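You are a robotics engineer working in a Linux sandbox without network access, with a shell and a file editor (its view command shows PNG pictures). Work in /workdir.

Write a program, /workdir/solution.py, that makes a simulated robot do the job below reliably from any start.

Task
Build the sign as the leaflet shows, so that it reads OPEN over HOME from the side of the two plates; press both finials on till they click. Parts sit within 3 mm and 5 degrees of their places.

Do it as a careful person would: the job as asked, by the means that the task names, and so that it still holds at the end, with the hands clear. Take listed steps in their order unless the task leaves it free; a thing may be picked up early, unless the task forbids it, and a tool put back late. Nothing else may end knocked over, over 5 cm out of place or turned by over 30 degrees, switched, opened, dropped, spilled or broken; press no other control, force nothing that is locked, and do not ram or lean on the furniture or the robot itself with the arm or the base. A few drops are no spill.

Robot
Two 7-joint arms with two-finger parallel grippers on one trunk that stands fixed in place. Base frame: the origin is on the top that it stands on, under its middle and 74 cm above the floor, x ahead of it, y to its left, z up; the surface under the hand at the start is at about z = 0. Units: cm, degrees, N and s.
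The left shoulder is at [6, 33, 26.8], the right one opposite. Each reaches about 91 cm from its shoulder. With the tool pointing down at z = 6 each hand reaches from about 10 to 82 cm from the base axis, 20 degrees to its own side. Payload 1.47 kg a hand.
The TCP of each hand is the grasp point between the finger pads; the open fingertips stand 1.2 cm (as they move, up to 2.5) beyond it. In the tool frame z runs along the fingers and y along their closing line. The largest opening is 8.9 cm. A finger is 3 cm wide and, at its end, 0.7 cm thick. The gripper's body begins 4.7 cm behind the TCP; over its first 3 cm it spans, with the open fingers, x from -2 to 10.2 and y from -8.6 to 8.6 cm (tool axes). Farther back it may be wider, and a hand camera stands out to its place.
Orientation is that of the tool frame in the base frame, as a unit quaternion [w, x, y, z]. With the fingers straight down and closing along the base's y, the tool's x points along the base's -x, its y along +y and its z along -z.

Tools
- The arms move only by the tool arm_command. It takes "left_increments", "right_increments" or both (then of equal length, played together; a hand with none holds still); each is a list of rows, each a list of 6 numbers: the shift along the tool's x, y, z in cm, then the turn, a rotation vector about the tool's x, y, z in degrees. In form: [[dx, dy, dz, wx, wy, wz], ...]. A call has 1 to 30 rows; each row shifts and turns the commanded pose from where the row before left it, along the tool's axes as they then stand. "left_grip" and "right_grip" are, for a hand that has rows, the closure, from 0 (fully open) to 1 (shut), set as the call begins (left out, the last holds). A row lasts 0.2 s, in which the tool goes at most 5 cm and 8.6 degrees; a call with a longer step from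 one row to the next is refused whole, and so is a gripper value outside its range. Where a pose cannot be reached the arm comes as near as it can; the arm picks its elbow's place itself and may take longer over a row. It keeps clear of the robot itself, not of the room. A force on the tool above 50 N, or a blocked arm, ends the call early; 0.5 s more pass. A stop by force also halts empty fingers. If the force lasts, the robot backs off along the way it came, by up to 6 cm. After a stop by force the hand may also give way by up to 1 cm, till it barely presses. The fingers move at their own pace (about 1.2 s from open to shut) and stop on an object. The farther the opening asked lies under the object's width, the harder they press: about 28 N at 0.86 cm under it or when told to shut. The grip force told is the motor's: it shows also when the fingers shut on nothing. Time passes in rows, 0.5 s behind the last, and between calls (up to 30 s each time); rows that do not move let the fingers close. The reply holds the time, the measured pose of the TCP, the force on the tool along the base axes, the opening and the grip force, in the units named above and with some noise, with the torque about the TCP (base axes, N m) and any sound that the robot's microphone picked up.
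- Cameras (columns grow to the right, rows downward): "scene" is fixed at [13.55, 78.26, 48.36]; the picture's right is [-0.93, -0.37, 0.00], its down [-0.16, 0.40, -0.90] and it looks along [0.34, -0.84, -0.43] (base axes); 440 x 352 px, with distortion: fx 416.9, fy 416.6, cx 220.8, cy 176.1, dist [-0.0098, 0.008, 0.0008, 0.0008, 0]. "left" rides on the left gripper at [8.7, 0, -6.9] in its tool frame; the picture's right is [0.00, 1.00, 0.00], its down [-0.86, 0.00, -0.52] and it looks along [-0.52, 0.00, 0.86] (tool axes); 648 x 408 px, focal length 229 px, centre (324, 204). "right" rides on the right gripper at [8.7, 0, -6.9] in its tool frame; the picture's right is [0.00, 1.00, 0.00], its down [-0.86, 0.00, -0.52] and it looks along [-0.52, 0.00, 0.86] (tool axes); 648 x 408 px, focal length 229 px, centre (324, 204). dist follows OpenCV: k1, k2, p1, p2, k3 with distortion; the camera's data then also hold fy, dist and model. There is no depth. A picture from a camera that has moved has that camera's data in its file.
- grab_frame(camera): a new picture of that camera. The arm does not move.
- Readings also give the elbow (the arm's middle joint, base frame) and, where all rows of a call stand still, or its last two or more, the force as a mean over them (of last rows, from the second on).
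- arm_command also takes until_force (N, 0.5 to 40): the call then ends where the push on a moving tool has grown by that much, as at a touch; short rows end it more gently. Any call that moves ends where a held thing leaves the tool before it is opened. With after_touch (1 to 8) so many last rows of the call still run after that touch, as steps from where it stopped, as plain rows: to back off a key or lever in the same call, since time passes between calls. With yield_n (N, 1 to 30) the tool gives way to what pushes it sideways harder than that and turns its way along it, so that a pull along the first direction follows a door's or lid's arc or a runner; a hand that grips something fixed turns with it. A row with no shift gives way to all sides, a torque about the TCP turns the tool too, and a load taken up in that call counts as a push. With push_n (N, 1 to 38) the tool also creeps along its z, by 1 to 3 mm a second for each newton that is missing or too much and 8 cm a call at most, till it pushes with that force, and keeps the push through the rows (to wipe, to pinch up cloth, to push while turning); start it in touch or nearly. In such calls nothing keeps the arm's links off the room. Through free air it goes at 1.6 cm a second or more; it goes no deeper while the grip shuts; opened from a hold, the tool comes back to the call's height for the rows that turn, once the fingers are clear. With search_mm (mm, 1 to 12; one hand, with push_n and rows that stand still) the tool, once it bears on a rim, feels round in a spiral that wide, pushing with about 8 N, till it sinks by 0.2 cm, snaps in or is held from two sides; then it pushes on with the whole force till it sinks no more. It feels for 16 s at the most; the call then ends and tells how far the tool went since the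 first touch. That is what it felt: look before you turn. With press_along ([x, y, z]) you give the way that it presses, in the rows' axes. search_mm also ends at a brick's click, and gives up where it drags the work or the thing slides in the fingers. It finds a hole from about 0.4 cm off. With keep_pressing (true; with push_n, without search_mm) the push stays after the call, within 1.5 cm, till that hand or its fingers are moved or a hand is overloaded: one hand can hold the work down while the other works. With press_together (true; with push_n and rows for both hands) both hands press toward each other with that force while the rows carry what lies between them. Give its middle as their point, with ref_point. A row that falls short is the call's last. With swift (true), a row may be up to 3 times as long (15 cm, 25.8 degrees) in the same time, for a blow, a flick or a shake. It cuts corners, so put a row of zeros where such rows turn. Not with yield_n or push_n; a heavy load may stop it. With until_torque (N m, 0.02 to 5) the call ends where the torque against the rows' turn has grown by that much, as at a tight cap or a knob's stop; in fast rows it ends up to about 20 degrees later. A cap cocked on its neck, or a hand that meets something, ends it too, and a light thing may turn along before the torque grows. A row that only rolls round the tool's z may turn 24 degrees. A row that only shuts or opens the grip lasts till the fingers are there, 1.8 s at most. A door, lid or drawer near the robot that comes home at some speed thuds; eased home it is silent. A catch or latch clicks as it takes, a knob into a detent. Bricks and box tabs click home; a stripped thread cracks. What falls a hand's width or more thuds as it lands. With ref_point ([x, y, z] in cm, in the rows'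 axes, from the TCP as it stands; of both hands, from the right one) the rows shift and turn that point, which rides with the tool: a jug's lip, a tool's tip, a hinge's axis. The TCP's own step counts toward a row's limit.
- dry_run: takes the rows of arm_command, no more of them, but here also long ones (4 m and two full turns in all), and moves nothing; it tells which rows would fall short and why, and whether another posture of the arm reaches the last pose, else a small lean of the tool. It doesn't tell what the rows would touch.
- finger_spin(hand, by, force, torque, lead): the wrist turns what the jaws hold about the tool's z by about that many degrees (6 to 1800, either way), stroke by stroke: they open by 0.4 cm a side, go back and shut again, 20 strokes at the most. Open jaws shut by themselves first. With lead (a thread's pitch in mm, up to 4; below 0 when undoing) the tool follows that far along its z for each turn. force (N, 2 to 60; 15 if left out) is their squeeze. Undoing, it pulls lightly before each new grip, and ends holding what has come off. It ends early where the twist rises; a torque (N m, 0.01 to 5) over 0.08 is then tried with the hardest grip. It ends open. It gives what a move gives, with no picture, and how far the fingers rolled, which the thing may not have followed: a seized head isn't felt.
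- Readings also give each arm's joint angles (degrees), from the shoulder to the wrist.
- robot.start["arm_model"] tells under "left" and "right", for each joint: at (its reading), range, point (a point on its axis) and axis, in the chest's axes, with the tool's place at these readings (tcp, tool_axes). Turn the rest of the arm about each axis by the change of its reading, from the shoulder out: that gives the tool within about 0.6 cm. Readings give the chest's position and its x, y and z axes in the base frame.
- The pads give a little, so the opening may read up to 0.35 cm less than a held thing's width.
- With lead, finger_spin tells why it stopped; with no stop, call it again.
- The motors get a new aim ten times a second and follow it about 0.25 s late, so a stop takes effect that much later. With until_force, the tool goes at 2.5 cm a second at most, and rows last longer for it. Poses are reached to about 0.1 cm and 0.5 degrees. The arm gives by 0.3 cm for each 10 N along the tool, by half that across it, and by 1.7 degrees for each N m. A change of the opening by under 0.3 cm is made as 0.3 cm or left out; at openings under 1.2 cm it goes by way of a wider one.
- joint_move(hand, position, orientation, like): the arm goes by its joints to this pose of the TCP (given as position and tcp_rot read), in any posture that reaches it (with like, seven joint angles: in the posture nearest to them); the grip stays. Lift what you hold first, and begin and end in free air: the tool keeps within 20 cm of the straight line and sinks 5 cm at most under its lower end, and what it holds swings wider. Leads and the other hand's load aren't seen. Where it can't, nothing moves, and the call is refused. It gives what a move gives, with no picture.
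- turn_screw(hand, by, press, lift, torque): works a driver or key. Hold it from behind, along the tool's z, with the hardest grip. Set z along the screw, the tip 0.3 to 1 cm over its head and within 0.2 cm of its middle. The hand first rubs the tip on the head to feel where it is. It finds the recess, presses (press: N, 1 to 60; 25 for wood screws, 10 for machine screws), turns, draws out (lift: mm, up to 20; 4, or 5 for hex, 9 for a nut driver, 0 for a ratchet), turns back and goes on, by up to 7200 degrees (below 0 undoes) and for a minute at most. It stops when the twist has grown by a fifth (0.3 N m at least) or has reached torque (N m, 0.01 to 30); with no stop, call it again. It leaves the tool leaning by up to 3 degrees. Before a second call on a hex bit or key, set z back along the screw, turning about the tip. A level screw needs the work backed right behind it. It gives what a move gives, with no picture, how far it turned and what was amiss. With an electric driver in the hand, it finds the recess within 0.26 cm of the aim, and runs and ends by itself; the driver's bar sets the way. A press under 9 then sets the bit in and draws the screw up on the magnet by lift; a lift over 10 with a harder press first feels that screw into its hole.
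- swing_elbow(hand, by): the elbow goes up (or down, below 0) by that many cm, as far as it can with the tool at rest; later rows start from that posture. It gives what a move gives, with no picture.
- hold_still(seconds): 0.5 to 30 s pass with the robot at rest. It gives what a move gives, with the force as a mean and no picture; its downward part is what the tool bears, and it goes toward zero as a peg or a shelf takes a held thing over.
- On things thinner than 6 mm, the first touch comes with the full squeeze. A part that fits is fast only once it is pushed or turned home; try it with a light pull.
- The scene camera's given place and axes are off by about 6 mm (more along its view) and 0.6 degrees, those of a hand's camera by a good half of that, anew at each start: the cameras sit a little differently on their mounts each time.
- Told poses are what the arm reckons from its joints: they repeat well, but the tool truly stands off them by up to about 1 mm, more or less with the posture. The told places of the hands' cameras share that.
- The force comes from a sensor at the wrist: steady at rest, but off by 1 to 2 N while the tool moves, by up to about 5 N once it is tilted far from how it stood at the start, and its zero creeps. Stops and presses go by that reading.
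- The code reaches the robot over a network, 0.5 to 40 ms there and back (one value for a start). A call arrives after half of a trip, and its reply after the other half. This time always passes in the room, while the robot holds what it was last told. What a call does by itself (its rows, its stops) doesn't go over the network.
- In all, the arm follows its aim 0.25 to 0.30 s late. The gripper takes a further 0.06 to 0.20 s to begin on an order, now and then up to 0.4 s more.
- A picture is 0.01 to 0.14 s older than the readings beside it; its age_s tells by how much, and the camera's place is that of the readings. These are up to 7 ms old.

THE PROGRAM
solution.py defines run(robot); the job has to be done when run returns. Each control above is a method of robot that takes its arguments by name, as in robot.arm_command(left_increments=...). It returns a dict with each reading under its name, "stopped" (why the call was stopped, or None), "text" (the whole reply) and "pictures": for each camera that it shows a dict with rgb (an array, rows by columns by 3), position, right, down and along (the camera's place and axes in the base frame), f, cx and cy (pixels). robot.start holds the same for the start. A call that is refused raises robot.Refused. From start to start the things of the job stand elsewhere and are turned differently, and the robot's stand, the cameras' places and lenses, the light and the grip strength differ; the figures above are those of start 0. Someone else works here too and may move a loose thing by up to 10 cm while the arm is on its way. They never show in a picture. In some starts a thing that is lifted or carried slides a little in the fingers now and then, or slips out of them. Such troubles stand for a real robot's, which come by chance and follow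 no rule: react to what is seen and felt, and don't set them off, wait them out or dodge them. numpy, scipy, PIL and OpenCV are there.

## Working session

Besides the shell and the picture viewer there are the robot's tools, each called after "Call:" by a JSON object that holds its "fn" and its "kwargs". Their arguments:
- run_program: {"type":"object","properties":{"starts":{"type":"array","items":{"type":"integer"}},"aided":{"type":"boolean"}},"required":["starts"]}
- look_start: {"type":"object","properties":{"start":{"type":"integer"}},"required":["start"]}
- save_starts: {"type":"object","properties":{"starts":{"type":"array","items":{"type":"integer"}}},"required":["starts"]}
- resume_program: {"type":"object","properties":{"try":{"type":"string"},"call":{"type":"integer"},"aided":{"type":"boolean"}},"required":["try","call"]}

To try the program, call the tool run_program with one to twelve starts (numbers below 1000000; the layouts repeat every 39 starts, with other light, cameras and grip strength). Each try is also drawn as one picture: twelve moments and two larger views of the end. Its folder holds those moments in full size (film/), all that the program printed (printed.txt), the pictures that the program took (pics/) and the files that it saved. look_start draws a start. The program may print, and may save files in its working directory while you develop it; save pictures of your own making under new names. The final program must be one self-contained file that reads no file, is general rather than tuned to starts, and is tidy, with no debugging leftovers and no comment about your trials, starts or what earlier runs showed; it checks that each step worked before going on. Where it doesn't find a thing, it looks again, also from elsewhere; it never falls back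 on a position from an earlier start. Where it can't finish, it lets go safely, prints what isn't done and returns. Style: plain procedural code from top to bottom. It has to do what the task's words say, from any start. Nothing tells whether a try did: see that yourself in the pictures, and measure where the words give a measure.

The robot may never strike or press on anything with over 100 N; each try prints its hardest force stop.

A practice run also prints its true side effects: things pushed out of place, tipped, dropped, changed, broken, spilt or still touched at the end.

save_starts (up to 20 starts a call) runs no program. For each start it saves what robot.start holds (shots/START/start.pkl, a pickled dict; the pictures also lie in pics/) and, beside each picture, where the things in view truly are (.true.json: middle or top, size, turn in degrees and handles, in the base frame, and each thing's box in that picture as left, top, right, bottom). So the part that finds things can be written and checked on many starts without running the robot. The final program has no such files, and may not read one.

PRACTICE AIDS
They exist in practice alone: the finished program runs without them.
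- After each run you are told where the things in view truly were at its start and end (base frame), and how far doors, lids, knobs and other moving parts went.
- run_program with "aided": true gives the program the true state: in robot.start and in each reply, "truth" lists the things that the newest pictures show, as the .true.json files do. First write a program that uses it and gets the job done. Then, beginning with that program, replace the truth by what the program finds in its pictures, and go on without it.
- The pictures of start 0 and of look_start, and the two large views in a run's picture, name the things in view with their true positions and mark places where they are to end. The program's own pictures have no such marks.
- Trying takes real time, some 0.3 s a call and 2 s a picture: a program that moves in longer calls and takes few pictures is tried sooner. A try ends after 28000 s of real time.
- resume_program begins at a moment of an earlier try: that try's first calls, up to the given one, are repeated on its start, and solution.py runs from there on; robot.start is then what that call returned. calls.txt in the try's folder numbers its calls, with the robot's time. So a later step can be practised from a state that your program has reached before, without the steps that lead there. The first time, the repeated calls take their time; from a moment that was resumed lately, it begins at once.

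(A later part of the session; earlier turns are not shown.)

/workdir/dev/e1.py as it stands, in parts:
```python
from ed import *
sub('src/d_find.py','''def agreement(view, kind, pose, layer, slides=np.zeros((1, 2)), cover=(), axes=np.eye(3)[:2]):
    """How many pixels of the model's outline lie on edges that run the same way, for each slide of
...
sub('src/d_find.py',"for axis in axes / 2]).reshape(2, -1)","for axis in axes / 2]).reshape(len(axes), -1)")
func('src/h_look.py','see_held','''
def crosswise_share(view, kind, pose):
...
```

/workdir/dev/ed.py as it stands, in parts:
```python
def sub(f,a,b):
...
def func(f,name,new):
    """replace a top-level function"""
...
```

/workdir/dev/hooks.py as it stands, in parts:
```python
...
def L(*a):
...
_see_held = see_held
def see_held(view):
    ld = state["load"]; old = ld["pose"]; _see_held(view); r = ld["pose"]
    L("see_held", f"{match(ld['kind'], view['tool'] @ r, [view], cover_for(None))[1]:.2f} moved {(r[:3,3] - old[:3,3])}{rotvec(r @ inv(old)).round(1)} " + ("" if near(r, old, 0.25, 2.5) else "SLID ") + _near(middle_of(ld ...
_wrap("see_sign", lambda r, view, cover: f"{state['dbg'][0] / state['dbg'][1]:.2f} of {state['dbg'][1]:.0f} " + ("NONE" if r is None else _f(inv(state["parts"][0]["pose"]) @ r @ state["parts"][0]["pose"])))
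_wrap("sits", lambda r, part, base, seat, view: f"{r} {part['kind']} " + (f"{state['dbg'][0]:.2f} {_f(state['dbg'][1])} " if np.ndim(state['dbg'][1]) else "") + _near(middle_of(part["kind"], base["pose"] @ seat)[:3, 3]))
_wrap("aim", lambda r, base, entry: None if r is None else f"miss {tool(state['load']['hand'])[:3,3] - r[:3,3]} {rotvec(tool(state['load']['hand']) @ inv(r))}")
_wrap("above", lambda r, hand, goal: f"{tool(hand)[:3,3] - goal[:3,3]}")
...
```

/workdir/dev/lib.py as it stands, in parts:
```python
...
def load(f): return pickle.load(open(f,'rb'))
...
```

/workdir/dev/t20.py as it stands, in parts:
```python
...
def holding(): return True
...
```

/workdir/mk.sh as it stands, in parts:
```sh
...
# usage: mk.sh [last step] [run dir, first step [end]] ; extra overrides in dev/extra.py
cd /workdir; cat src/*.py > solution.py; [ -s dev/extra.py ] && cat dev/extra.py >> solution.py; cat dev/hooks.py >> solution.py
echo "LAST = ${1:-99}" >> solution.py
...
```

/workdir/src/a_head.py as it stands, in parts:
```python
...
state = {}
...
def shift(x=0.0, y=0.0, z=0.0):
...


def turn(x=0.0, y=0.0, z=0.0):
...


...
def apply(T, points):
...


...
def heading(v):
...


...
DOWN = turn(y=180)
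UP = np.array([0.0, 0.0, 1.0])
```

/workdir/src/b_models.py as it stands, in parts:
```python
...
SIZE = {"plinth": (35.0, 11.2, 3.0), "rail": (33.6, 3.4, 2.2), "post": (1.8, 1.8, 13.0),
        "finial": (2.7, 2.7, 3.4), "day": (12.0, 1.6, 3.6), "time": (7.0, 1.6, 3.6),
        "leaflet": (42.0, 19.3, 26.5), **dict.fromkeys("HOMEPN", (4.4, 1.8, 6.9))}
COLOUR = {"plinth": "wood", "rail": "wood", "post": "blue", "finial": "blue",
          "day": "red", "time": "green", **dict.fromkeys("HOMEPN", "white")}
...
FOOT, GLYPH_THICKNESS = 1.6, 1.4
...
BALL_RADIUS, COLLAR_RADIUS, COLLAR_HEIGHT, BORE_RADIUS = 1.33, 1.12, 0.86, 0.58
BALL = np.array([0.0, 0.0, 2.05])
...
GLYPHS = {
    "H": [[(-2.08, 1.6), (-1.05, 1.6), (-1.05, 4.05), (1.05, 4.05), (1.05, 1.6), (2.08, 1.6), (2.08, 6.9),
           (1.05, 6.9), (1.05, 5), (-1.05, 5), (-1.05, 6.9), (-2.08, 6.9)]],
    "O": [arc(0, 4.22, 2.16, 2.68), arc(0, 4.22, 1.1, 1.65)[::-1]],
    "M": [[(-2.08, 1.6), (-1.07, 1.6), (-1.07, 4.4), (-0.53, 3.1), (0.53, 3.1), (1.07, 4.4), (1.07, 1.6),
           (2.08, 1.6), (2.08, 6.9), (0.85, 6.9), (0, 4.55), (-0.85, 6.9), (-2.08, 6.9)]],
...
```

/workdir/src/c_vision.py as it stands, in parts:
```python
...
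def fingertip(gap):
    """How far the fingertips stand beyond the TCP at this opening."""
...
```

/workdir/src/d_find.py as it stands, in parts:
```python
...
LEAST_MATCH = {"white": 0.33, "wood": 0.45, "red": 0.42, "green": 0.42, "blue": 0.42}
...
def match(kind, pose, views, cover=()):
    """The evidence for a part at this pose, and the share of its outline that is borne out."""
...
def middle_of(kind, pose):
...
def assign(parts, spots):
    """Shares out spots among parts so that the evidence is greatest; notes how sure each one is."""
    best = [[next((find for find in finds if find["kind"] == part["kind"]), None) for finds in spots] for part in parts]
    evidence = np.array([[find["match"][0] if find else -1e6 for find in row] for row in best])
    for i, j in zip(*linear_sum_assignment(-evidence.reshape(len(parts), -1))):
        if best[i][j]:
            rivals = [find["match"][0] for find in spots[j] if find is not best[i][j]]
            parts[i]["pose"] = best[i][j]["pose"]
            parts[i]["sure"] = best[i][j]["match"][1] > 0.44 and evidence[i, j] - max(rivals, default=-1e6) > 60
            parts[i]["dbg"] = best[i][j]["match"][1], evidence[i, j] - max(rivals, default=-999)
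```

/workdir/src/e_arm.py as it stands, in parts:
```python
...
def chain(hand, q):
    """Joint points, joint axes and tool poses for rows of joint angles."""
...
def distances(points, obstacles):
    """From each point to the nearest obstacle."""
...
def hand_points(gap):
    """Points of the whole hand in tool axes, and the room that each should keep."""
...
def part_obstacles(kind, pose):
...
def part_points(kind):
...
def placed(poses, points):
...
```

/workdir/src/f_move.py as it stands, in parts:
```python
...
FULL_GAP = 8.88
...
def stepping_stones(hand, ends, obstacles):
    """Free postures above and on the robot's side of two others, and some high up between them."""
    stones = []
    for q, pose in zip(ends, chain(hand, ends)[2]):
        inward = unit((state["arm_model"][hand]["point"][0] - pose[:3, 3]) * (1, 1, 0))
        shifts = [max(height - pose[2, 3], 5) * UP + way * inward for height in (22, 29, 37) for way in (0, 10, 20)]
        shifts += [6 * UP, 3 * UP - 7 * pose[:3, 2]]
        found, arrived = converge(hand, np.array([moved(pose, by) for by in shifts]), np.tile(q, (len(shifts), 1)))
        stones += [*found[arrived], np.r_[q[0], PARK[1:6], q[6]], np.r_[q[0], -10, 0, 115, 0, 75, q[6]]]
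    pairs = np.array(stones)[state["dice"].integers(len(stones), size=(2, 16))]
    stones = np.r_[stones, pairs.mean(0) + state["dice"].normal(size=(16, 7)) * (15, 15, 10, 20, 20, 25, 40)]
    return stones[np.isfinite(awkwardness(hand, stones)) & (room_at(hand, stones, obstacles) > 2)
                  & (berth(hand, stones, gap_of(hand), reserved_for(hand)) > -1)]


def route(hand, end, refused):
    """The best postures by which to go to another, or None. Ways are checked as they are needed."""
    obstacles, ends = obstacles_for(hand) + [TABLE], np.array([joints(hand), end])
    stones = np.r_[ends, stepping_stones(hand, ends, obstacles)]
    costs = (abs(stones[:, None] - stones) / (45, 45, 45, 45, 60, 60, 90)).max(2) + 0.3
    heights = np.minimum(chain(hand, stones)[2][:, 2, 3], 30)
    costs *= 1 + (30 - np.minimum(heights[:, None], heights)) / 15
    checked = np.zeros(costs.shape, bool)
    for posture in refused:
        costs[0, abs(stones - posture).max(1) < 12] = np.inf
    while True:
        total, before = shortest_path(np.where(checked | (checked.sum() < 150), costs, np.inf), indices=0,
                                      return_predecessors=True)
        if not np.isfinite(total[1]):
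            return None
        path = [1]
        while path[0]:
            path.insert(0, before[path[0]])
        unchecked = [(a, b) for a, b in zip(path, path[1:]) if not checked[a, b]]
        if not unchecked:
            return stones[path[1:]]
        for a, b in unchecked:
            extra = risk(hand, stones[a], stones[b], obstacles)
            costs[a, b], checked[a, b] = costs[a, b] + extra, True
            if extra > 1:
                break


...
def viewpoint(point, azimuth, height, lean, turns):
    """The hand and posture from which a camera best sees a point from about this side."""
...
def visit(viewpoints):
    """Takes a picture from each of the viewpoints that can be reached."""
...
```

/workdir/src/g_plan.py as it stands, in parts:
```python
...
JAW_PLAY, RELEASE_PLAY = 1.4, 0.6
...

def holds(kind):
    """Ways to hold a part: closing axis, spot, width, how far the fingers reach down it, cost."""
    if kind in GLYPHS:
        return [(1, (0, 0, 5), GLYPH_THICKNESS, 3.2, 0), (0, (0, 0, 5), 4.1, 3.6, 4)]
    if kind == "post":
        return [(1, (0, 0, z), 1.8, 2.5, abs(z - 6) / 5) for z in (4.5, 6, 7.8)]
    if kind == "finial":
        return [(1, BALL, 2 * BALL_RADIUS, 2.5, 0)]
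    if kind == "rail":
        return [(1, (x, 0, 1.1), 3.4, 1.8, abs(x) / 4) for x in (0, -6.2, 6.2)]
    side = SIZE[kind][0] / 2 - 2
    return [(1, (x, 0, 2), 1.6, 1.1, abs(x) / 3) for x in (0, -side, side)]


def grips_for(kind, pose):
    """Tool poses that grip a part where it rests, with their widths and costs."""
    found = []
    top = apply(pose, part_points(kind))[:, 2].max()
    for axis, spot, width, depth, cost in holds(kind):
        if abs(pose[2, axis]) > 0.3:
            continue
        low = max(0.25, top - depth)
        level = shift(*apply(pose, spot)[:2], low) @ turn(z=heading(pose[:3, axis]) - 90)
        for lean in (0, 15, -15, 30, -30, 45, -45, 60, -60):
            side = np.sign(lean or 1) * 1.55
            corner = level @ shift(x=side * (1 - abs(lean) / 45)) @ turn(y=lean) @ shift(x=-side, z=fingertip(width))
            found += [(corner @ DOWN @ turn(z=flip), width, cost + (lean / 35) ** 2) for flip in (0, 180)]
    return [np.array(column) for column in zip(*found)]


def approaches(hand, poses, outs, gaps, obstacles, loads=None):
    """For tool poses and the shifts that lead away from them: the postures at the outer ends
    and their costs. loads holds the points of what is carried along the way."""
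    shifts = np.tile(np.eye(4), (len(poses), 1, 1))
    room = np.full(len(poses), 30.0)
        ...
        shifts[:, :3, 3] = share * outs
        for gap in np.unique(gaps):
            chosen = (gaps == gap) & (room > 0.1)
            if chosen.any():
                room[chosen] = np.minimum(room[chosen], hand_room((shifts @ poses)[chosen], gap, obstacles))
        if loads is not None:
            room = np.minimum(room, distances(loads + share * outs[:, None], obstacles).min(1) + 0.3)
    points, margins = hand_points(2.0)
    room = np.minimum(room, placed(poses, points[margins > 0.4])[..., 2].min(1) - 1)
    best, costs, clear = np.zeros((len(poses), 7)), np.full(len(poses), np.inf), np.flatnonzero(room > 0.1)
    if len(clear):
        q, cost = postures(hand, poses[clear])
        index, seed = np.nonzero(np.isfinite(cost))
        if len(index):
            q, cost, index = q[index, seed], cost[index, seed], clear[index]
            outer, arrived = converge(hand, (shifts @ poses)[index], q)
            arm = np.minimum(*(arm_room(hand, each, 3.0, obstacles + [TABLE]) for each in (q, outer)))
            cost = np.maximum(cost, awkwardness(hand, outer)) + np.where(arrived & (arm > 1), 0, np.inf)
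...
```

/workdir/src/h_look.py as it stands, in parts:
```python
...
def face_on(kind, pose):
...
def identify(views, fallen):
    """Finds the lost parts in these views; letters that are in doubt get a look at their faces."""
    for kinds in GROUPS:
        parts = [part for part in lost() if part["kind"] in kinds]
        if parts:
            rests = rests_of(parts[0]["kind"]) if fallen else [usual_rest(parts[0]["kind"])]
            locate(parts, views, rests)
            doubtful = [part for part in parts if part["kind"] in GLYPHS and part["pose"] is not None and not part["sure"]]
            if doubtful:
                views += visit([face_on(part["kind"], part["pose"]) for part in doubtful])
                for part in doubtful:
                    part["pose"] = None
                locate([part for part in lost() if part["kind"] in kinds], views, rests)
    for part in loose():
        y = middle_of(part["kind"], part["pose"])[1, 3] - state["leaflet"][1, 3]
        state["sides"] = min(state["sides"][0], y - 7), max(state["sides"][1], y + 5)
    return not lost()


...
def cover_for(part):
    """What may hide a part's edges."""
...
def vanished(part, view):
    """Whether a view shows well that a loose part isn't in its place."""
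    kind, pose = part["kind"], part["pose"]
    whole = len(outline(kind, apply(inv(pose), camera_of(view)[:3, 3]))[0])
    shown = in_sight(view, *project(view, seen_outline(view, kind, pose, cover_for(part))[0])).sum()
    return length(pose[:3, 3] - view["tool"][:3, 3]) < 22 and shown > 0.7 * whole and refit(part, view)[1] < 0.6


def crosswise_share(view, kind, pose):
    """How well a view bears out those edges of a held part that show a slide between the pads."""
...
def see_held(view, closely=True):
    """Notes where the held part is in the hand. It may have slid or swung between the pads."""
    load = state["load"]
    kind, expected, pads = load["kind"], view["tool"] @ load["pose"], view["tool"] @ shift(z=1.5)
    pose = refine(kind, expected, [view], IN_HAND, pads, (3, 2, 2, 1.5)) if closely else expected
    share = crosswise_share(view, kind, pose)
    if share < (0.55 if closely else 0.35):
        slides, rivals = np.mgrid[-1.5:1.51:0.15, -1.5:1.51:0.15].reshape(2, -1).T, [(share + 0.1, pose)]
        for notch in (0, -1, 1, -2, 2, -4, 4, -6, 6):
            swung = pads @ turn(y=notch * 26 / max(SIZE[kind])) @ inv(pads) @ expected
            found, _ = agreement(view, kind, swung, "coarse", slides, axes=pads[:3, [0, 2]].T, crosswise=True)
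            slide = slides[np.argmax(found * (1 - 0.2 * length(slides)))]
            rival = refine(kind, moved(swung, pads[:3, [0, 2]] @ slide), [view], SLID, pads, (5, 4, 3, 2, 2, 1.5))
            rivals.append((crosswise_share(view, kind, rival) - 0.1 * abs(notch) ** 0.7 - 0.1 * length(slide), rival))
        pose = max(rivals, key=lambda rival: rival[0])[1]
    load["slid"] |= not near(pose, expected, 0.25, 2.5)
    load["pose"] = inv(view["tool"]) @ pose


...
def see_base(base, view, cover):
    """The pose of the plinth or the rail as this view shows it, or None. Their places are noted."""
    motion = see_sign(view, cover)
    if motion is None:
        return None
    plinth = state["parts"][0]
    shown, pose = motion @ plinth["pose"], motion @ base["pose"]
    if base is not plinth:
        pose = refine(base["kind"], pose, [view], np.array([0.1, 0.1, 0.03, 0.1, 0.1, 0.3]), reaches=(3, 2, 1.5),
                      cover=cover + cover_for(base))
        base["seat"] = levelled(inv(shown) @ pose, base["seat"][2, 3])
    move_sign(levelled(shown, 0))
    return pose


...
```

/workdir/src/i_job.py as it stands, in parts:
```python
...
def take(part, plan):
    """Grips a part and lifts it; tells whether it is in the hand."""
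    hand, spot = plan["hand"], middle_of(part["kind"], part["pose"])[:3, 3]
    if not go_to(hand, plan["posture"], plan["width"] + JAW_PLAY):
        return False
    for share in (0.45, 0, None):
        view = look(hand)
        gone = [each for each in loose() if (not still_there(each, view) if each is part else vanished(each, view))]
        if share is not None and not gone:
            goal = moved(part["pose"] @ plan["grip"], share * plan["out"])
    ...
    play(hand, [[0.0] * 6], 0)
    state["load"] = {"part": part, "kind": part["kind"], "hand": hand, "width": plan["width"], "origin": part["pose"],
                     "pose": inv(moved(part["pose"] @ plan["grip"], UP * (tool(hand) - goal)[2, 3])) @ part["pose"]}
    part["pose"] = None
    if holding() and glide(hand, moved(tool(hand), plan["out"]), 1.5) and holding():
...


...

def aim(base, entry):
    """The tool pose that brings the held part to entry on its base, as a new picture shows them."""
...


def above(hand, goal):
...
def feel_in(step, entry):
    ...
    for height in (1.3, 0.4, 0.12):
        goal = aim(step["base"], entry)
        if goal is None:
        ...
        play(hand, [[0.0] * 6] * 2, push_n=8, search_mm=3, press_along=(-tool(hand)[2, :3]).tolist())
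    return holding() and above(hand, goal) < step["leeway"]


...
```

View /workdir/view/m.png

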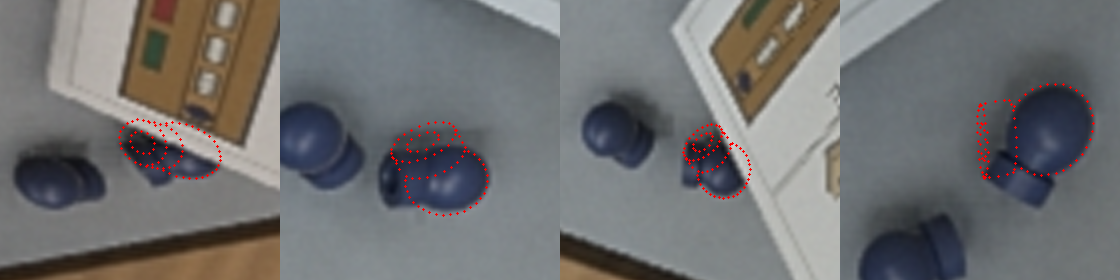

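```bash
cd /workdir/dev; export OMP_NUM_THREADS=1 OPENBLAS_NUM_THREADS=1; cat > e2.py <<'E'
from ed import *
sub('src/h_look.py','if share < (0.55 if closely else 0.35):','if share < (0.5 if closely else 0.25):')
sub('src/h_look.py','[(share + 0.1, pose)]','[(share + 0.15, pose)]')
func('src/g_plan.py','holds','''
def holds(kind):
    """Ways to hold a part: closing axis, spot, width, how far the fingertips pass the spot, cost."""
    if kind in GLYPHS:
        return [(1, (0, 0, 5), GLYPH_THICKNESS, 1.3, 0), (0, (0, 0, 5), 4.1, 1.7, 4), (0, (0, 0, 2.6), 4.3, 1, 5)]
    if kind == "post":
        return [(axis, (0, 0, z), 1.8, 1.3, abs(z - 6) / 5) for z in (4.5, 6, 7.8) for axis in (0, 1)]
    if kind == "finial":
        return [(1, BALL, 2 * BALL_RADIUS, 1.3, 0), (2, (0, 0, 1.7), 3.4, 1.3, 3)]
    if kind == "rail":
        return [(1, (x, 0, 1.1), 3.4, 0.7, abs(x) / 4) for x in (0, -6.2, 6.2)]
    span = SIZE[kind][0]
    return ([(1, (x, 0, 2), 1.6, -0.5, abs(x) / 3) for x in (0, 2 - span / 2, span / 2 - 2)]
            + [(2, (x, 0, 1.8), 3.6, 1, 1) for x in (0, 3 - span / 2, span / 2 - 3)]
            + [(0, (0, 0, 1.8), span, 1, 4)] * (span + JAW_PLAY < FULL_GAP))
''')
func('src/g_plan.py','grips_for','''
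def grips_for(kind, pose):
    """Tool poses that grip a part where it rests, with their widths and costs."""
    found, floor = [], max(0, apply(pose, part_points(kind))[:, 2].min()) + 0.25
    for axis, spot, width, past, cost in holds(kind):
        slope = np.arcsin(np.clip(pose[2, axis], -1, 1))
        frame = shift(*apply(pose, spot)) @ turn(z=heading(pose[:3, axis]) - 90) @ turn(x=np.degrees(slope))
        reach = min(past, (frame[2, 3] - floor - (width / 2 + 1.4) * abs(np.sin(slope))) / np.cos(slope))
        if abs(slope) > 0.85 or reach < min(past, -0.45):
            continue
        for lean in (0, 15, -15, 30, -30, 45, -45, 60, -60):
            side = np.sign(lean or 1) * 1.55
            corner = (frame @ shift(side * (1 - abs(lean) / 45), 0, -reach) @ turn(y=lean)
                      @ shift(x=-side, z=fingertip(width)))
            found += [(corner @ DOWN @ turn(z=flip), width, cost + (lean / 35) ** 2 + 3 * abs(slope)) for flip in (0, 180)]
    poses, widths, costs = (np.array([entry[i] for entry in found]) for i in range(3))
    poses, body = poses.reshape(-1, 4, 4), hand_points(FULL_GAP)[0]
    clear = [distances(apply(each, body[body[:, 2] < -4.6]), part_obstacles(kind, pose)).min() > 0.2 for each in poses]
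    return poses[clear], widths[clear], costs[clear]
''')
sub('src/g_plan.py','''    room = np.minimum(room, placed(poses, points[margins > 0.4])[..., 2].min(1) - 1)
''','''    heights = placed(poses, points)[..., 2]
    room = np.where(heights.min(1) > -0.1, np.minimum(room, heights[:, margins > 0.4].min(1) - 1), 0)
''')
sub('src/g_plan.py','''    kind, pose = part["kind"], part["pose"]
    poses, widths, costs = (np.concatenate([column] * 2) for column in grips_for(kind, pose))
''','''    kind, pose = part["kind"], part["pose"]
    poses, widths, costs = (np.concatenate([column] * 2) for column in grips_for(kind, pose))
    if not len(poses):
        return []
''')
# low carrying
sub('src/f_move.py','''        shifts += [6 * UP, 3 * UP - 7 * pose[:3, 2]]
''','''        shifts += [3 * UP, 6 * UP, 10 * UP, 3 * UP + 10 * inward, 3 * UP - 7 * pose[:3, 2]]
''')
sub('src/f_move.py','''    heights = np.minimum(chain(hand, stones)[2][:, 2, 3], 30)
    costs *= 1 + (30 - np.minimum(heights[:, None], heights)) / 15
''','''    heights = chain(hand, stones)[2][:, 2, 3]
    dislike = np.maximum(heights - 14, 0) / 6 if state["load"] else np.maximum(30 - heights, 0) / 15
    costs *= 1 + np.maximum(dislike[:, None], dislike)
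''')
sub('src/f_move.py','''    """The best postures by which to go to another, or None. Ways are checked as they are needed."""''','''    """The best postures by which to go to another, or None: high up with an empty hand, low with a
    load. Ways are checked as they are needed."""''')
sub('src/i_job.py','''"origin": part["pose"],
''','''"origin": part["pose"],
                     "slid": False,
''')
sub('src/i_job.py','def aim(base, entry):','def aim(base, entry, closely):')
sub('src/i_job.py','''        return None
    see_held(view)
''','''        return None
    see_held(view, closely)
''')
sub('src/i_job.py','goal = aim(step["base"], entry)','goal = aim(step["base"], entry, height > 1)')
sub('src/i_job.py','return holding() and above(hand, goal) < step["leeway"]','return holding() and above(hand, goal) < step["leeway"] * (2.5 if state["load"]["slid"] else 1)')
sub('src/d_find.py','''best[i][j]["match"][1] > 0.44 and''','''best[i][j]["match"][1] > LEAST_MATCH[COLOUR[parts[i]["kind"]]] + 0.11 and''')
func('src/h_look.py','face_on','''
def close_up(part):
    """A viewpoint that shows a part well: an upright letter's face, or anything else from above."""
    kind, pose = part["kind"], part["pose"]
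    lean = 15 if kind in GLYPHS else 0
    return viewpoint(middle_of(kind, pose)[:3, 3], heading(pose[:3, 1]), 13, lean, (0, -25, 25, 180, 155, 205))
''')
sub('src/h_look.py','if part["kind"] in GLYPHS and part["pose"] is not None and not part["sure"]]','if part["pose"] is not None and not part["sure"]]')
sub('src/h_look.py','visit([face_on(part["kind"], part["pose"]) for part in doubtful])','visit([close_up(part) for part in doubtful])')
sub('src/h_look.py','letters that are in doubt get a look at their faces','those that are in doubt get a closer look')
sub('dev/hooks.py','''def see_held(view):
    ld = state["load"]; old = ld["pose"]; _see_held(view); r = ld["pose"]
    L("see_held", f"{match(ld['kind'], view['tool'] @ r, [view], cover_for(None))[1]:.2f} moved''','''def see_held(view, *a):
    ld = state["load"]; old = ld["pose"]; _see_held(view, *a); r = ld["pose"]
    L("see_held", f"{crosswise_share(ld and view, ld['kind'], view['tool'] @ r):.2f} moved''')
sub('dev/hooks.py','lambda r, base, entry:','lambda r, base, entry, *a:')
E
python3 e2.py; cd ..; ./mk.sh; cd dev; cat t20.py | head -60; (time python3 t20.py 9) 2>&1 | tail -25 | cut -c1-150
```

```text
from tp import *
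S=list(map(int,sys.argv[1:])) or range(39)
LF=load('leaflets.pkl')
o=[]
def take(part,plan):
    if not go_to(plan['hand'],plan['posture'],plan['width']+JAW_PLAY): o.append('[NOWAY 0'); return False
    set_gap(plan['hand'],plan['width'])
    state['load']={'part':part,'kind':part['kind'],'hand':plan['hand'],'width':plan['width'],'pose':inv(plan['grip']),'origin':part['pose']}; part['pose']=None
    o.append(f"{part['kind'][:2]}{plan['hand'][0]}{plan['cost']:.0f}"); return True
def set_gap(h,g): state['reading']=state['robot'].r=dict(state['robot'].r,**{h+'_finger_gap':g})
def holding(): return True
def put_down(places):
    i=bring(places,4) or 0; state['load']['part']['pose']=places[i]; state['load']=None; o[-1]='['+o[-1]+f" {places[i][:2,3].round()}]"; return True
def insert(step):
    i=bring(step_goals(step),step['depth']+2.5)
    if i is None: o.append('[NOBRING 0'); i=0
    s=turned_alike(step['kind'],step['seat'])[i]; state['load']['part']['pose']=step['base']['pose']@s; state['load']=None; state['clicks']+=1; return s
def confirm(part,base,seat,hand): part.update(base=base,seat=seat); state['seated'].append(part); return True
_travel=travel
def travel(h,q):
    a=joints(h); r=_travel(h,q)
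    if not r:
        room=room_at(h,np.array([a,q]),obstacles_for(h)+[TABLE]); print('  travel',h,a.round(),q.round(),chain(h,np.array([a,q]))[2][:,:3,3].round(),'room',room[[0,-1]],state['load'] and state['load']['kind'],flush=True)
        pickle.dump({k:v for k,v in state.items() if k!='robot'}|{'hq':(h,q)},open(f'/tmp/fail{s}_{len(state["missed"])}.pkl','wb'))
        if len(state['missed'])>2: raise StopIteration
    return r
def withdraw(h):
    q,_=converge(h,moved(chain(h,joints(h))[2][0],UP*5),joints(h)); state['reading']=state['robot'].r=dict(state['robot'].r,**{h+'_joint angles':q[0]})
_route=route
def route(h,q,ref):
    t=time.process_time(); r=_route(h,q,ref); T.append(time.process_time()-t)
    if r is not None:
        P=np.r_[[joints(h)],r]; ob=obstacles_for(h)+[TABLE]; R.append(sum(risk(h,a,b,ob) for a,b in zip(P,P[1:])))
    return r
T=[];R=[]
import lib; lib.__dict__.update({k:globals()[k] for k in 'route withdraw travel take set_gap holding put_down insert confirm'.split()})
for s in S:
    reset(); L,_=layout(s); st=load(f'/workdir/shots/{s}/start.pkl'); t=time.time(); o.clear()
    state.update(arm_model=st['arm_model'],chest=np.array([0,0,26.8]),reading=st,load=None,leaflet=LF[s],seated=[],clicks=0,robot=Fake(s),aimed={})
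    state['parts']=sorted([{'kind':k,'pose':T} for k,T in L if k!='leaflet'],key=lambda p:{'plinth':0,'rail':1}.get(p['kind'],2))
    ys=[middle_of(p['kind'],p['pose'])[1,3]-LF[s][1,3] for p in state['parts']]; state['sides']=[min(-44,min(ys)-7),max(46,max(ys)+5)]
    for step in leaflet_steps():
        try:
            if any(p['kind']==step['kind'] for p in loose()) and not build(step): o.append('FAIL '+step['kind']); break
        except StopIteration: break
    print(s,round(time.time()-t),f'route {sum(T):.0f}/{max(T):.0f} risk {np.sort(R)[-3:].round()} moves {state["robot"].n} {state["robot"].t:.0f}s',T.clear() or R.clear() or '',' '.join(x for i,x in enumerate(o) if '[' in x or 'FAIL' in x or int(x[-2:].lstrip('lr'))>8),flush=True)
9 86 route 18/3 risk [1. 1. 3.] moves 85 185s  [fir2 [23.  7.]]

real	1m27.450s
user	1m24.462s
sys	0m2.868s
```

Call:
{"fn": "run_program", "kwargs": {"starts": [54,55,56,57,58,59], "aided": true}}

```text
start 54: the program ran to its end; ended at 780 s after 403 calls; force stops 0; side effects: none; picture: runs/020_start54/film.png
truly, at the start (base frame, cm): sign plinth middle [40.7, -4.3, 1.5], turned -89.0 degrees; letter rail middle [17.5, -9.6, 1.1], turned -94.0 degrees; block letter middle [21.3, 32.1, 3.4], turned -28.0 degrees; block letter middle [50.3, 36.1, 3.4], turned -39.0 degrees; block letter middle [39.1, 34.7, 3.4], turned 59.0 degrees; block letter middle [54.7, 30.2, 3.4], turned -158.0 degrees; block letter middle [47.8, 23.2, 3.4], turned -79.0 degrees; block letter middle [25.3, 16.7, 3.4], turned -74.0 degrees; block letter middle [51.8, 9.9, 3.4], turned -102.0 degrees; block letter middle [41.6, 21.0, 3.4], turned -14.0 degrees; sign post middle [35.1, -30.8, 0.9], turned 96.0 degrees;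 sign post middle [42.6, -37.7, 0.9], turned 81.0 degrees; day plate middle [26.4, -20.9, 1.8], turned 127.0 degrees; time plate middle [51.2, -20.7, 1.8], turned 115.0 degrees; ball finial middle [62.1, -33.3, 1.3], turned -56.0 degrees; ball finial middle [50.7, -34.7, 1.3], turned 149.0 degrees
truly, at the end (base frame, cm): sign plinth middle [40.7, -4.3, 1.5], turned -89.0 degrees; letter rail middle [17.8, -9.6, 1.1], turned -94.0 degrees; block letter middle [42.2, 5.0, 4.8], turned -89.0 degrees; block letter middle [42.3, -1.2, 4.8], turned 91.0 degrees; block letter middle [42.4, -7.4, 4.8], turned -89.0 degrees; block letter middle [54.7, 30.2, 3.4], turned -158.0 degrees; block letter middle [47.8, 23.2, 3.4], turned -79.0 degrees; block letter middle [25.3, 16.7, 3.4], turned -74.0 degrees; block letter middle [42.5, -13.6, 4.8], turned -89.0 degrees; block letter middle [41.6, 21.0, 3.4], turned -14.0 degrees; sign post middle [42.1, 10.7, 7.9], turned 0.0 degrees; sign post middle [42.5, -19.4, 7.9], turned 91.0 degrees; day plate middle [26.4, -20.9, 1.8], turned 127.0 degrees; time plate middle [51.2, -20.7, 1.8], turned 115.0 degrees; ball finial middle [62.1, -33.3, 1.3], turned -56.0 degrees; ball finial middle [50.5, -35.0, 1.3], turned -141.0 degrees
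solution.py:1920: RuntimeWarning: invalid value encountered in scalar divide
  _wrap("see_sign", lambda r, view, cover: f"{state['dbg'][0] / state['dbg'][1]:.2f} of {state['dbg'][1]:.0f} " + ("NONE" if r is None else _f(inv(state["parts"][0]["pose"]) @ r @ state["parts"][0]["pose"])))
Not done: rail, finial, finial, O, P, E, N, day, time

start 55: the program ran to its end; ended at 1226 s after 696 calls; force stops 0; side effects: none; picture: runs/020_start55/film.png
truly, at the start (base frame, cm): sign plinth middle [38.1, -0.8, 1.5], turned -91.0 degrees; letter rail middle [25.0, 2.1, 1.1], turned -83.0 degrees; block letter middle [13.4, 0.9, 3.4], turned -91.0 degrees; block letter middle [27.2, 23.7, 3.4], turned -70.0 degrees; block letter middle [7.2, 15.3, 3.4], turned 115.0 degrees; block letter middle [22.9, 39.3, 3.4], turned 122.0 degrees; block letter middle [27.2, 30.3, 3.4], turned -155.0 degrees; block letter middle [38.8, 31.1, 3.4], turned 52.0 degrees; block letter middle [50.3, 24.5, 3.4], turned 35.0 degrees; block letter middle [49.8, 30.5, 3.4], turned -38.0 degrees; sign post middle [40.1, -34.5, 0.9], turned 90.0 degrees; sign post middle [47.5, -33.1, 0.9], turned 68.0 degrees; day plate middle [31.9, -24.3, 1.8], turned -10.0 degrees; time plate middle [27.0, -31.7, 1.8], turned 135.0 degrees; ball finial middle [49.1, -14.0, 1.3], turned -41.0 degrees; ball finial middle [65.3, -36.5, 1.3], turned 11.0 degrees
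truly, at the end (base frame, cm): sign plinth middle [38.1, -0.8, 1.5], turned -91.0 degrees; letter rail middle [39.8, -0.7, 11.9], turned -91.0 degrees; block letter middle [39.8, 8.5, 4.8], turned 89.0 degrees; block letter middle [39.7, 2.4, 4.8], turned -91.0 degrees; block letter middle [39.7, -3.9, 4.8], turned -91.0 degrees; block letter middle [39.8, 2.4, 14.8], turned 90.0 degrees; block letter middle [39.7, -10.1, 14.8], turned 90.0 degrees; block letter middle [39.8, -3.8, 14.8], turned 89.0 degrees; block letter middle [39.6, -10.0, 4.8], turned -91.0 degrees; block letter middle [39.9, 8.6, 14.8], turned 89.0 degrees; sign post middle [39.9, 14.2, 7.9], turned -1.0 degrees; sign post middle [39.6, -15.8, 7.9], turned 89.0 degrees; day plate middle [34.6, 3.8, 3.2], turned -91.0 degrees; time plate middle [34.4, -7.7, 3.2], turned -91.0 degrees; ball finial middle [39.6, -15.8, 14.8], turned -62.0 degrees; ball finial middle [39.9, 14.2, 14.8], turned 168.0 degrees
The sign is built.

start 56: the program ran to its end; ended at 916 s after 505 calls; force stops 0; side effects: none; picture: runs/020_start56/film.png
truly, at the start (base frame, cm): sign plinth middle [38.5, -5.4, 1.5], turned -88.0 degrees; letter rail middle [27.1, -5.9, 1.1], turned -89.0 degrees; block letter middle [65.5, 25.4, 3.4], turned -107.0 degrees; block letter middle [49.6, 9.9, 3.4], turned -85.0 degrees; block letter middle [42.6, 19.7, 3.4], turned -46.0 degrees; block letter middle [31.6, 32.7, 3.4], turned -14.0 degrees; block letter middle [39.1, 37.0, 3.4], turned 97.0 degrees; block letter middle [47.0, 29.5, 3.4], turned -53.0 degrees; block letter middle [31.6, 18.1, 3.4], turned 91.0 degrees; block letter middle [18.9, 8.7, 3.4], turned -105.0 degrees; sign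 post middle [49.7, -24.6, 0.9], turned 90.0 degrees; sign post middle [40.0, -32.2, 0.9], turned 81.0 degrees; day plate middle [10.9, -5.1, 1.8], turned 55.0 degrees; time plate middle [23.5, -36.0, 1.8], turned 175.0 degrees; ball finial middle [50.0, 0.1, 1.3], turned 149.0 degrees; ball finial middle [65.2, -36.2, 1.3], turned 61.0 degrees
truly, at the end (base frame, cm): sign plinth middle [38.5, -5.4, 1.5], turned -88.0 degrees; letter rail middle [40.1, -5.4, 11.9], turned 92.0 degrees; block letter middle [39.8, 4.0, 4.8], turned -88.0 degrees; block letter middle [39.8, 3.9, 14.8], turned 92.0 degrees; block letter middle [40.2, -8.4, 4.8], turned -88.0 degrees; block letter middle [40.4, -14.6, 4.8], turned -89.0 degrees; block letter middle [40.0, -2.3, 4.8], turned -88.0 degrees; block letter middle [40.0, -2.2, 14.8], turned -88.0 degrees; block letter middle [40.2, -8.4, 14.8], turned -88.0 degrees; block letter middle [40.4, -14.7, 14.8], turned -88.0 degrees; sign post middle [40.6, -20.3, 7.9], turned 92.0 degrees; sign post middle [39.6, 9.6, 7.9], turned 2.0 degrees; day plate middle [34.7, -1.0, 3.2], turned 92.0 degrees; time plate middle [35.1, -12.5, 3.2], turned -88.0 degrees; ball finial middle [40.6, -20.3, 14.8], turned -44.0 degrees; ball finial middle [39.6, 9.6, 14.8], turned -177.0 degrees
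The sign is built.

start 57: the program ran to its end; ended at 869 s after 468 calls; force stops 0; side effects: none; picture: runs/020_start57/film.png
truly, at the start (base frame, cm): sign plinth middle [39.0, -3.0, 1.5], turned -90.0 degrees; letter rail middle [16.9, -16.0, 1.1], turned 95.0 degrees; block letter middle [11.0, 21.1, 3.4], turned -76.0 degrees; block letter middle [25.6, -2.6, 3.4], turned -90.0 degrees; block letter middle [26.3, 9.1, 3.4], turned -6.0 degrees; block letter middle [28.7, 17.0, 3.4], turned -162.0 degrees; block letter middle [50.6, 25.9, 3.4], turned 100.0 degrees; block letter middle [29.2, 26.2, 3.4], turned -106.0 degrees; block letter middle [49.1, 1.0, 3.4], turned -96.0 degrees; block letter middle [39.4, 33.0, 3.4], turned 59.0 degrees; sign post middle [35.6, -29.6, 0.9], turned 86.0 degrees; sign post middle [42.9, -32.7, 0.9], turned 107.0 degrees; day plate middle [20.5, -36.2, 1.8], turned 4.0 degrees; time plate middle [26.6, -10.9, 1.8], turned -147.0 degrees; ball finial middle [52.3, -31.6, 1.3], turned 104.0 degrees; ball finial middle [50.5, -26.2, 1.3], turned -46.0 degrees
truly, at the end (base frame, cm): sign plinth middle [38.9, -3.0, 1.5], turned -90.0 degrees; letter rail middle [17.0, -15.8, 1.1], turned 95.0 degrees; block letter middle [40.4, 6.3, 4.8], turned -89.0 degrees; block letter middle [25.6, -2.6, 3.4], turned -90.0 degrees; block letter middle [40.5, -6.0, 4.8], turned -90.0 degrees; block letter middle [28.7, 17.0, 3.4], turned -162.0 degrees; block letter middle [40.4, 0.1, 4.8], turned -90.0 degrees; block letter middle [29.2, 26.2, 3.4], turned -106.0 degrees; block letter middle [40.5, -12.3, 4.8], turned -90.0 degrees; block letter middle [39.4, 33.0, 3.4], turned 59.0 degrees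; sign post middle [40.3, 12.0, 7.9], turned 0.0 degrees; sign post middle [40.6, -17.9, 7.9], turned -179.0 degrees; day plate middle [20.5, -36.2, 1.8], turned 4.0 degrees; time plate middle [26.6, -10.9, 1.8], turned -147.0 degrees; ball finial middle [52.3, -31.6, 1.3], turned 104.0 degrees; ball finial middle [50.5, -26.2, 1.3], turned -46.0 degrees
solution.py:1920: RuntimeWarning: invalid value encountered in scalar divide
  _wrap("see_sign", lambda r, view, cover: f"{state['dbg'][0] / state['dbg'][1]:.2f} of {state['dbg'][1]:.0f} " + ("NONE" if r is None else _f(inv(state["parts"][0]["pose"]) @ r @ state["parts"][0]["pose"])))
Not done: rail, finial, finial, O, P, E, N, day, time

start 58: the program ran to its end; ended at 828 s after 476 calls; force stops 0; side effects: none; picture: runs/020_start58/film.png
truly, at the start (base frame, cm): sign plinth middle [36.9, -25.3, 1.5], turned -93.0 degrees; letter rail middle [20.9, -27.7, 1.1], turned 84.0 degrees; block letter middle [27.7, 2.0, 3.4], turned 119.0 degrees; block letter middle [34.7, -1.1, 3.4], turned -164.0 degrees; block letter middle [14.2, 16.6, 3.4], turned -179.0 degrees; block letter middle [10.4, 11.4, 3.4], turned 31.0 degrees; block letter middle [40.9, 20.8, 3.4], turned 4.0 degrees; block letter middle [48.1, 4.3, 3.4], turned -169.0 degrees; block letter middle [10.2, -6.2, 3.4], turned 127.0 degrees; block letter middle [18.1, -6.1, 3.4], turned -169.0 degrees; sign post middle [42.2, -53.1, 0.9], turned 90.0 degrees; sign post middle [50.1, -51.5, 0.9], turned 97.0 degrees; day plate middle [32.4, -49.4, 1.8], turned -143.0 degrees; ball finial middle [50.6, -40.9, 1.3], turned 112.0 degrees; ball finial middle [48.5, -30.6, 1.3], turned -120.0 degrees; sign leaflet middle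 [64.6, -20.1, 13.3], turned -89.0 degrees
truly, at the end (base frame, cm): sign plinth middle [36.9, -25.3, 1.5], turned -93.0 degrees; letter rail middle [21.0, -27.9, 1.1], turned 85.0 degrees; block letter middle [39.0, -16.1, 4.8], turned 88.0 degrees; block letter middle [38.7, -22.3, 4.8], turned 87.0 degrees; block letter middle [38.4, -28.5, 4.8], turned -94.0 degrees; block letter middle [38.1, -34.6, 4.8], turned -93.0 degrees; block letter middle [40.9, 20.8, 3.4], turned 4.0 degrees; block letter middle [48.1, 4.3, 3.4], turned -169.0 degrees; block letter middle [10.2, -6.2, 3.4], turned 127.0 degrees; block letter middle [18.1, -6.1, 3.4], turned -169.0 degrees; sign post middle [37.8, -40.3, 7.9], turned 178.0 degrees; sign post middle [39.2, -10.4, 7.9], turned -93.0 degrees; day plate middle [32.4, -49.4, 1.8], turned -143.0 degrees; time plate middle [8.9, -44.5, 1.8], turned 41.0 degrees; ball finial middle [50.9, -40.8, 1.3], turned 42.0 degrees; ball finial middle [48.5, -30.6, 1.3], turned -120.0 degrees
solution.py:1920: RuntimeWarning: invalid value encountered in scalar divide
  _wrap("see_sign", lambda r, view, cover: f"{state['dbg'][0] / state['dbg'][1]:.2f} of {state['dbg'][1]:.0f} " + ("NONE" if r is None else _f(inv(state["parts"][0]["pose"]) @ r @ state["parts"][0]["pose"])))
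Not done: rail, finial, finial, O, P, E, N, day, time

start 59: the program ran to its end; ended at 751 s after 399 calls; force stops 0; side effects: none; picture: runs/020_start59/film.png
truly, at the start (base frame, cm): sign plinth middle [39.8, -33.3, 1.5], turned -88.0 degrees; letter rail middle [19.7, -31.7, 1.1], turned -73.0 degrees; block letter middle [50.7, -25.9, 3.4], turned -137.0 degrees; block letter middle [27.1, -11.0, 3.4], turned 108.0 degrees; block letter middle [45.0, -10.3, 3.4], turned 86.0 degrees; block letter middle [38.7, -10.0, 3.4], turned 102.0 degrees; block letter middle [60.3, -1.1, 3.4], turned 45.0 degrees; block letter middle [36.0, 1.7, 3.4], turned -2.0 degrees; sign post middle [51.0, -56.6, 0.9], turned 84.0 degrees; sign post middle [44.5, -64.3, 0.9], turned 80.0 degrees; day plate middle [8.0, -59.6, 1.8], turned 26.0 degrees; time plate middle [29.9, -56.8, 1.8], turned -122.0 degrees; ball finial middle [51.2, -33.9, 1.3], turned 162.0 degrees; ball finial middle [23.2, -60.1, 1.3], turned -173.0 degrees; sign leaflet middle [66.3, -36.9, 13.3], turned -91.0 degrees; lamp leg middle [46.0, 17.5, 0.8], turned -90.0 degrees
truly, at the end (base frame, cm): sign plinth middle [39.7, -33.3, 1.5], turned -87.0 degrees; letter rail middle [19.9, -32.0, 1.1], turned -72.0 degrees; block letter middle [41.0, -24.0, 4.8], turned -88.0 degrees; block letter middle [27.1, -11.0, 3.4], turned 108.0 degrees; block letter middle [41.5, -36.4, 4.8], turned 93.0 degrees; block letter middle [41.8, -42.6, 4.8], turned -87.0 degrees; block letter middle [41.2, -30.2, 4.8], turned 92.0 degrees; block letter middle [13.1, -11.5, 3.4], turned -139.0 degrees; block letter middle [60.3, -1.1, 3.4], turned 45.0 degrees; block letter middle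 [36.0, 1.7, 3.4], turned -2.0 degrees; sign post middle [40.7, -18.2, 7.9], turned -87.0 degrees; sign post middle [42.0, -48.2, 7.9], turned 92.0 degrees; day plate middle [8.0, -59.6, 1.8], turned 26.0 degrees; time plate middle [29.9, -56.8, 1.8], turned -122.0 degrees; ball finial middle [51.2, -33.9, 1.3], turned 162.0 degrees; ball finial middle [23.2, -60.1, 1.3], turned -173.0 degrees
Not done: rail, finial, finial, O, P, E, N, day, time
```

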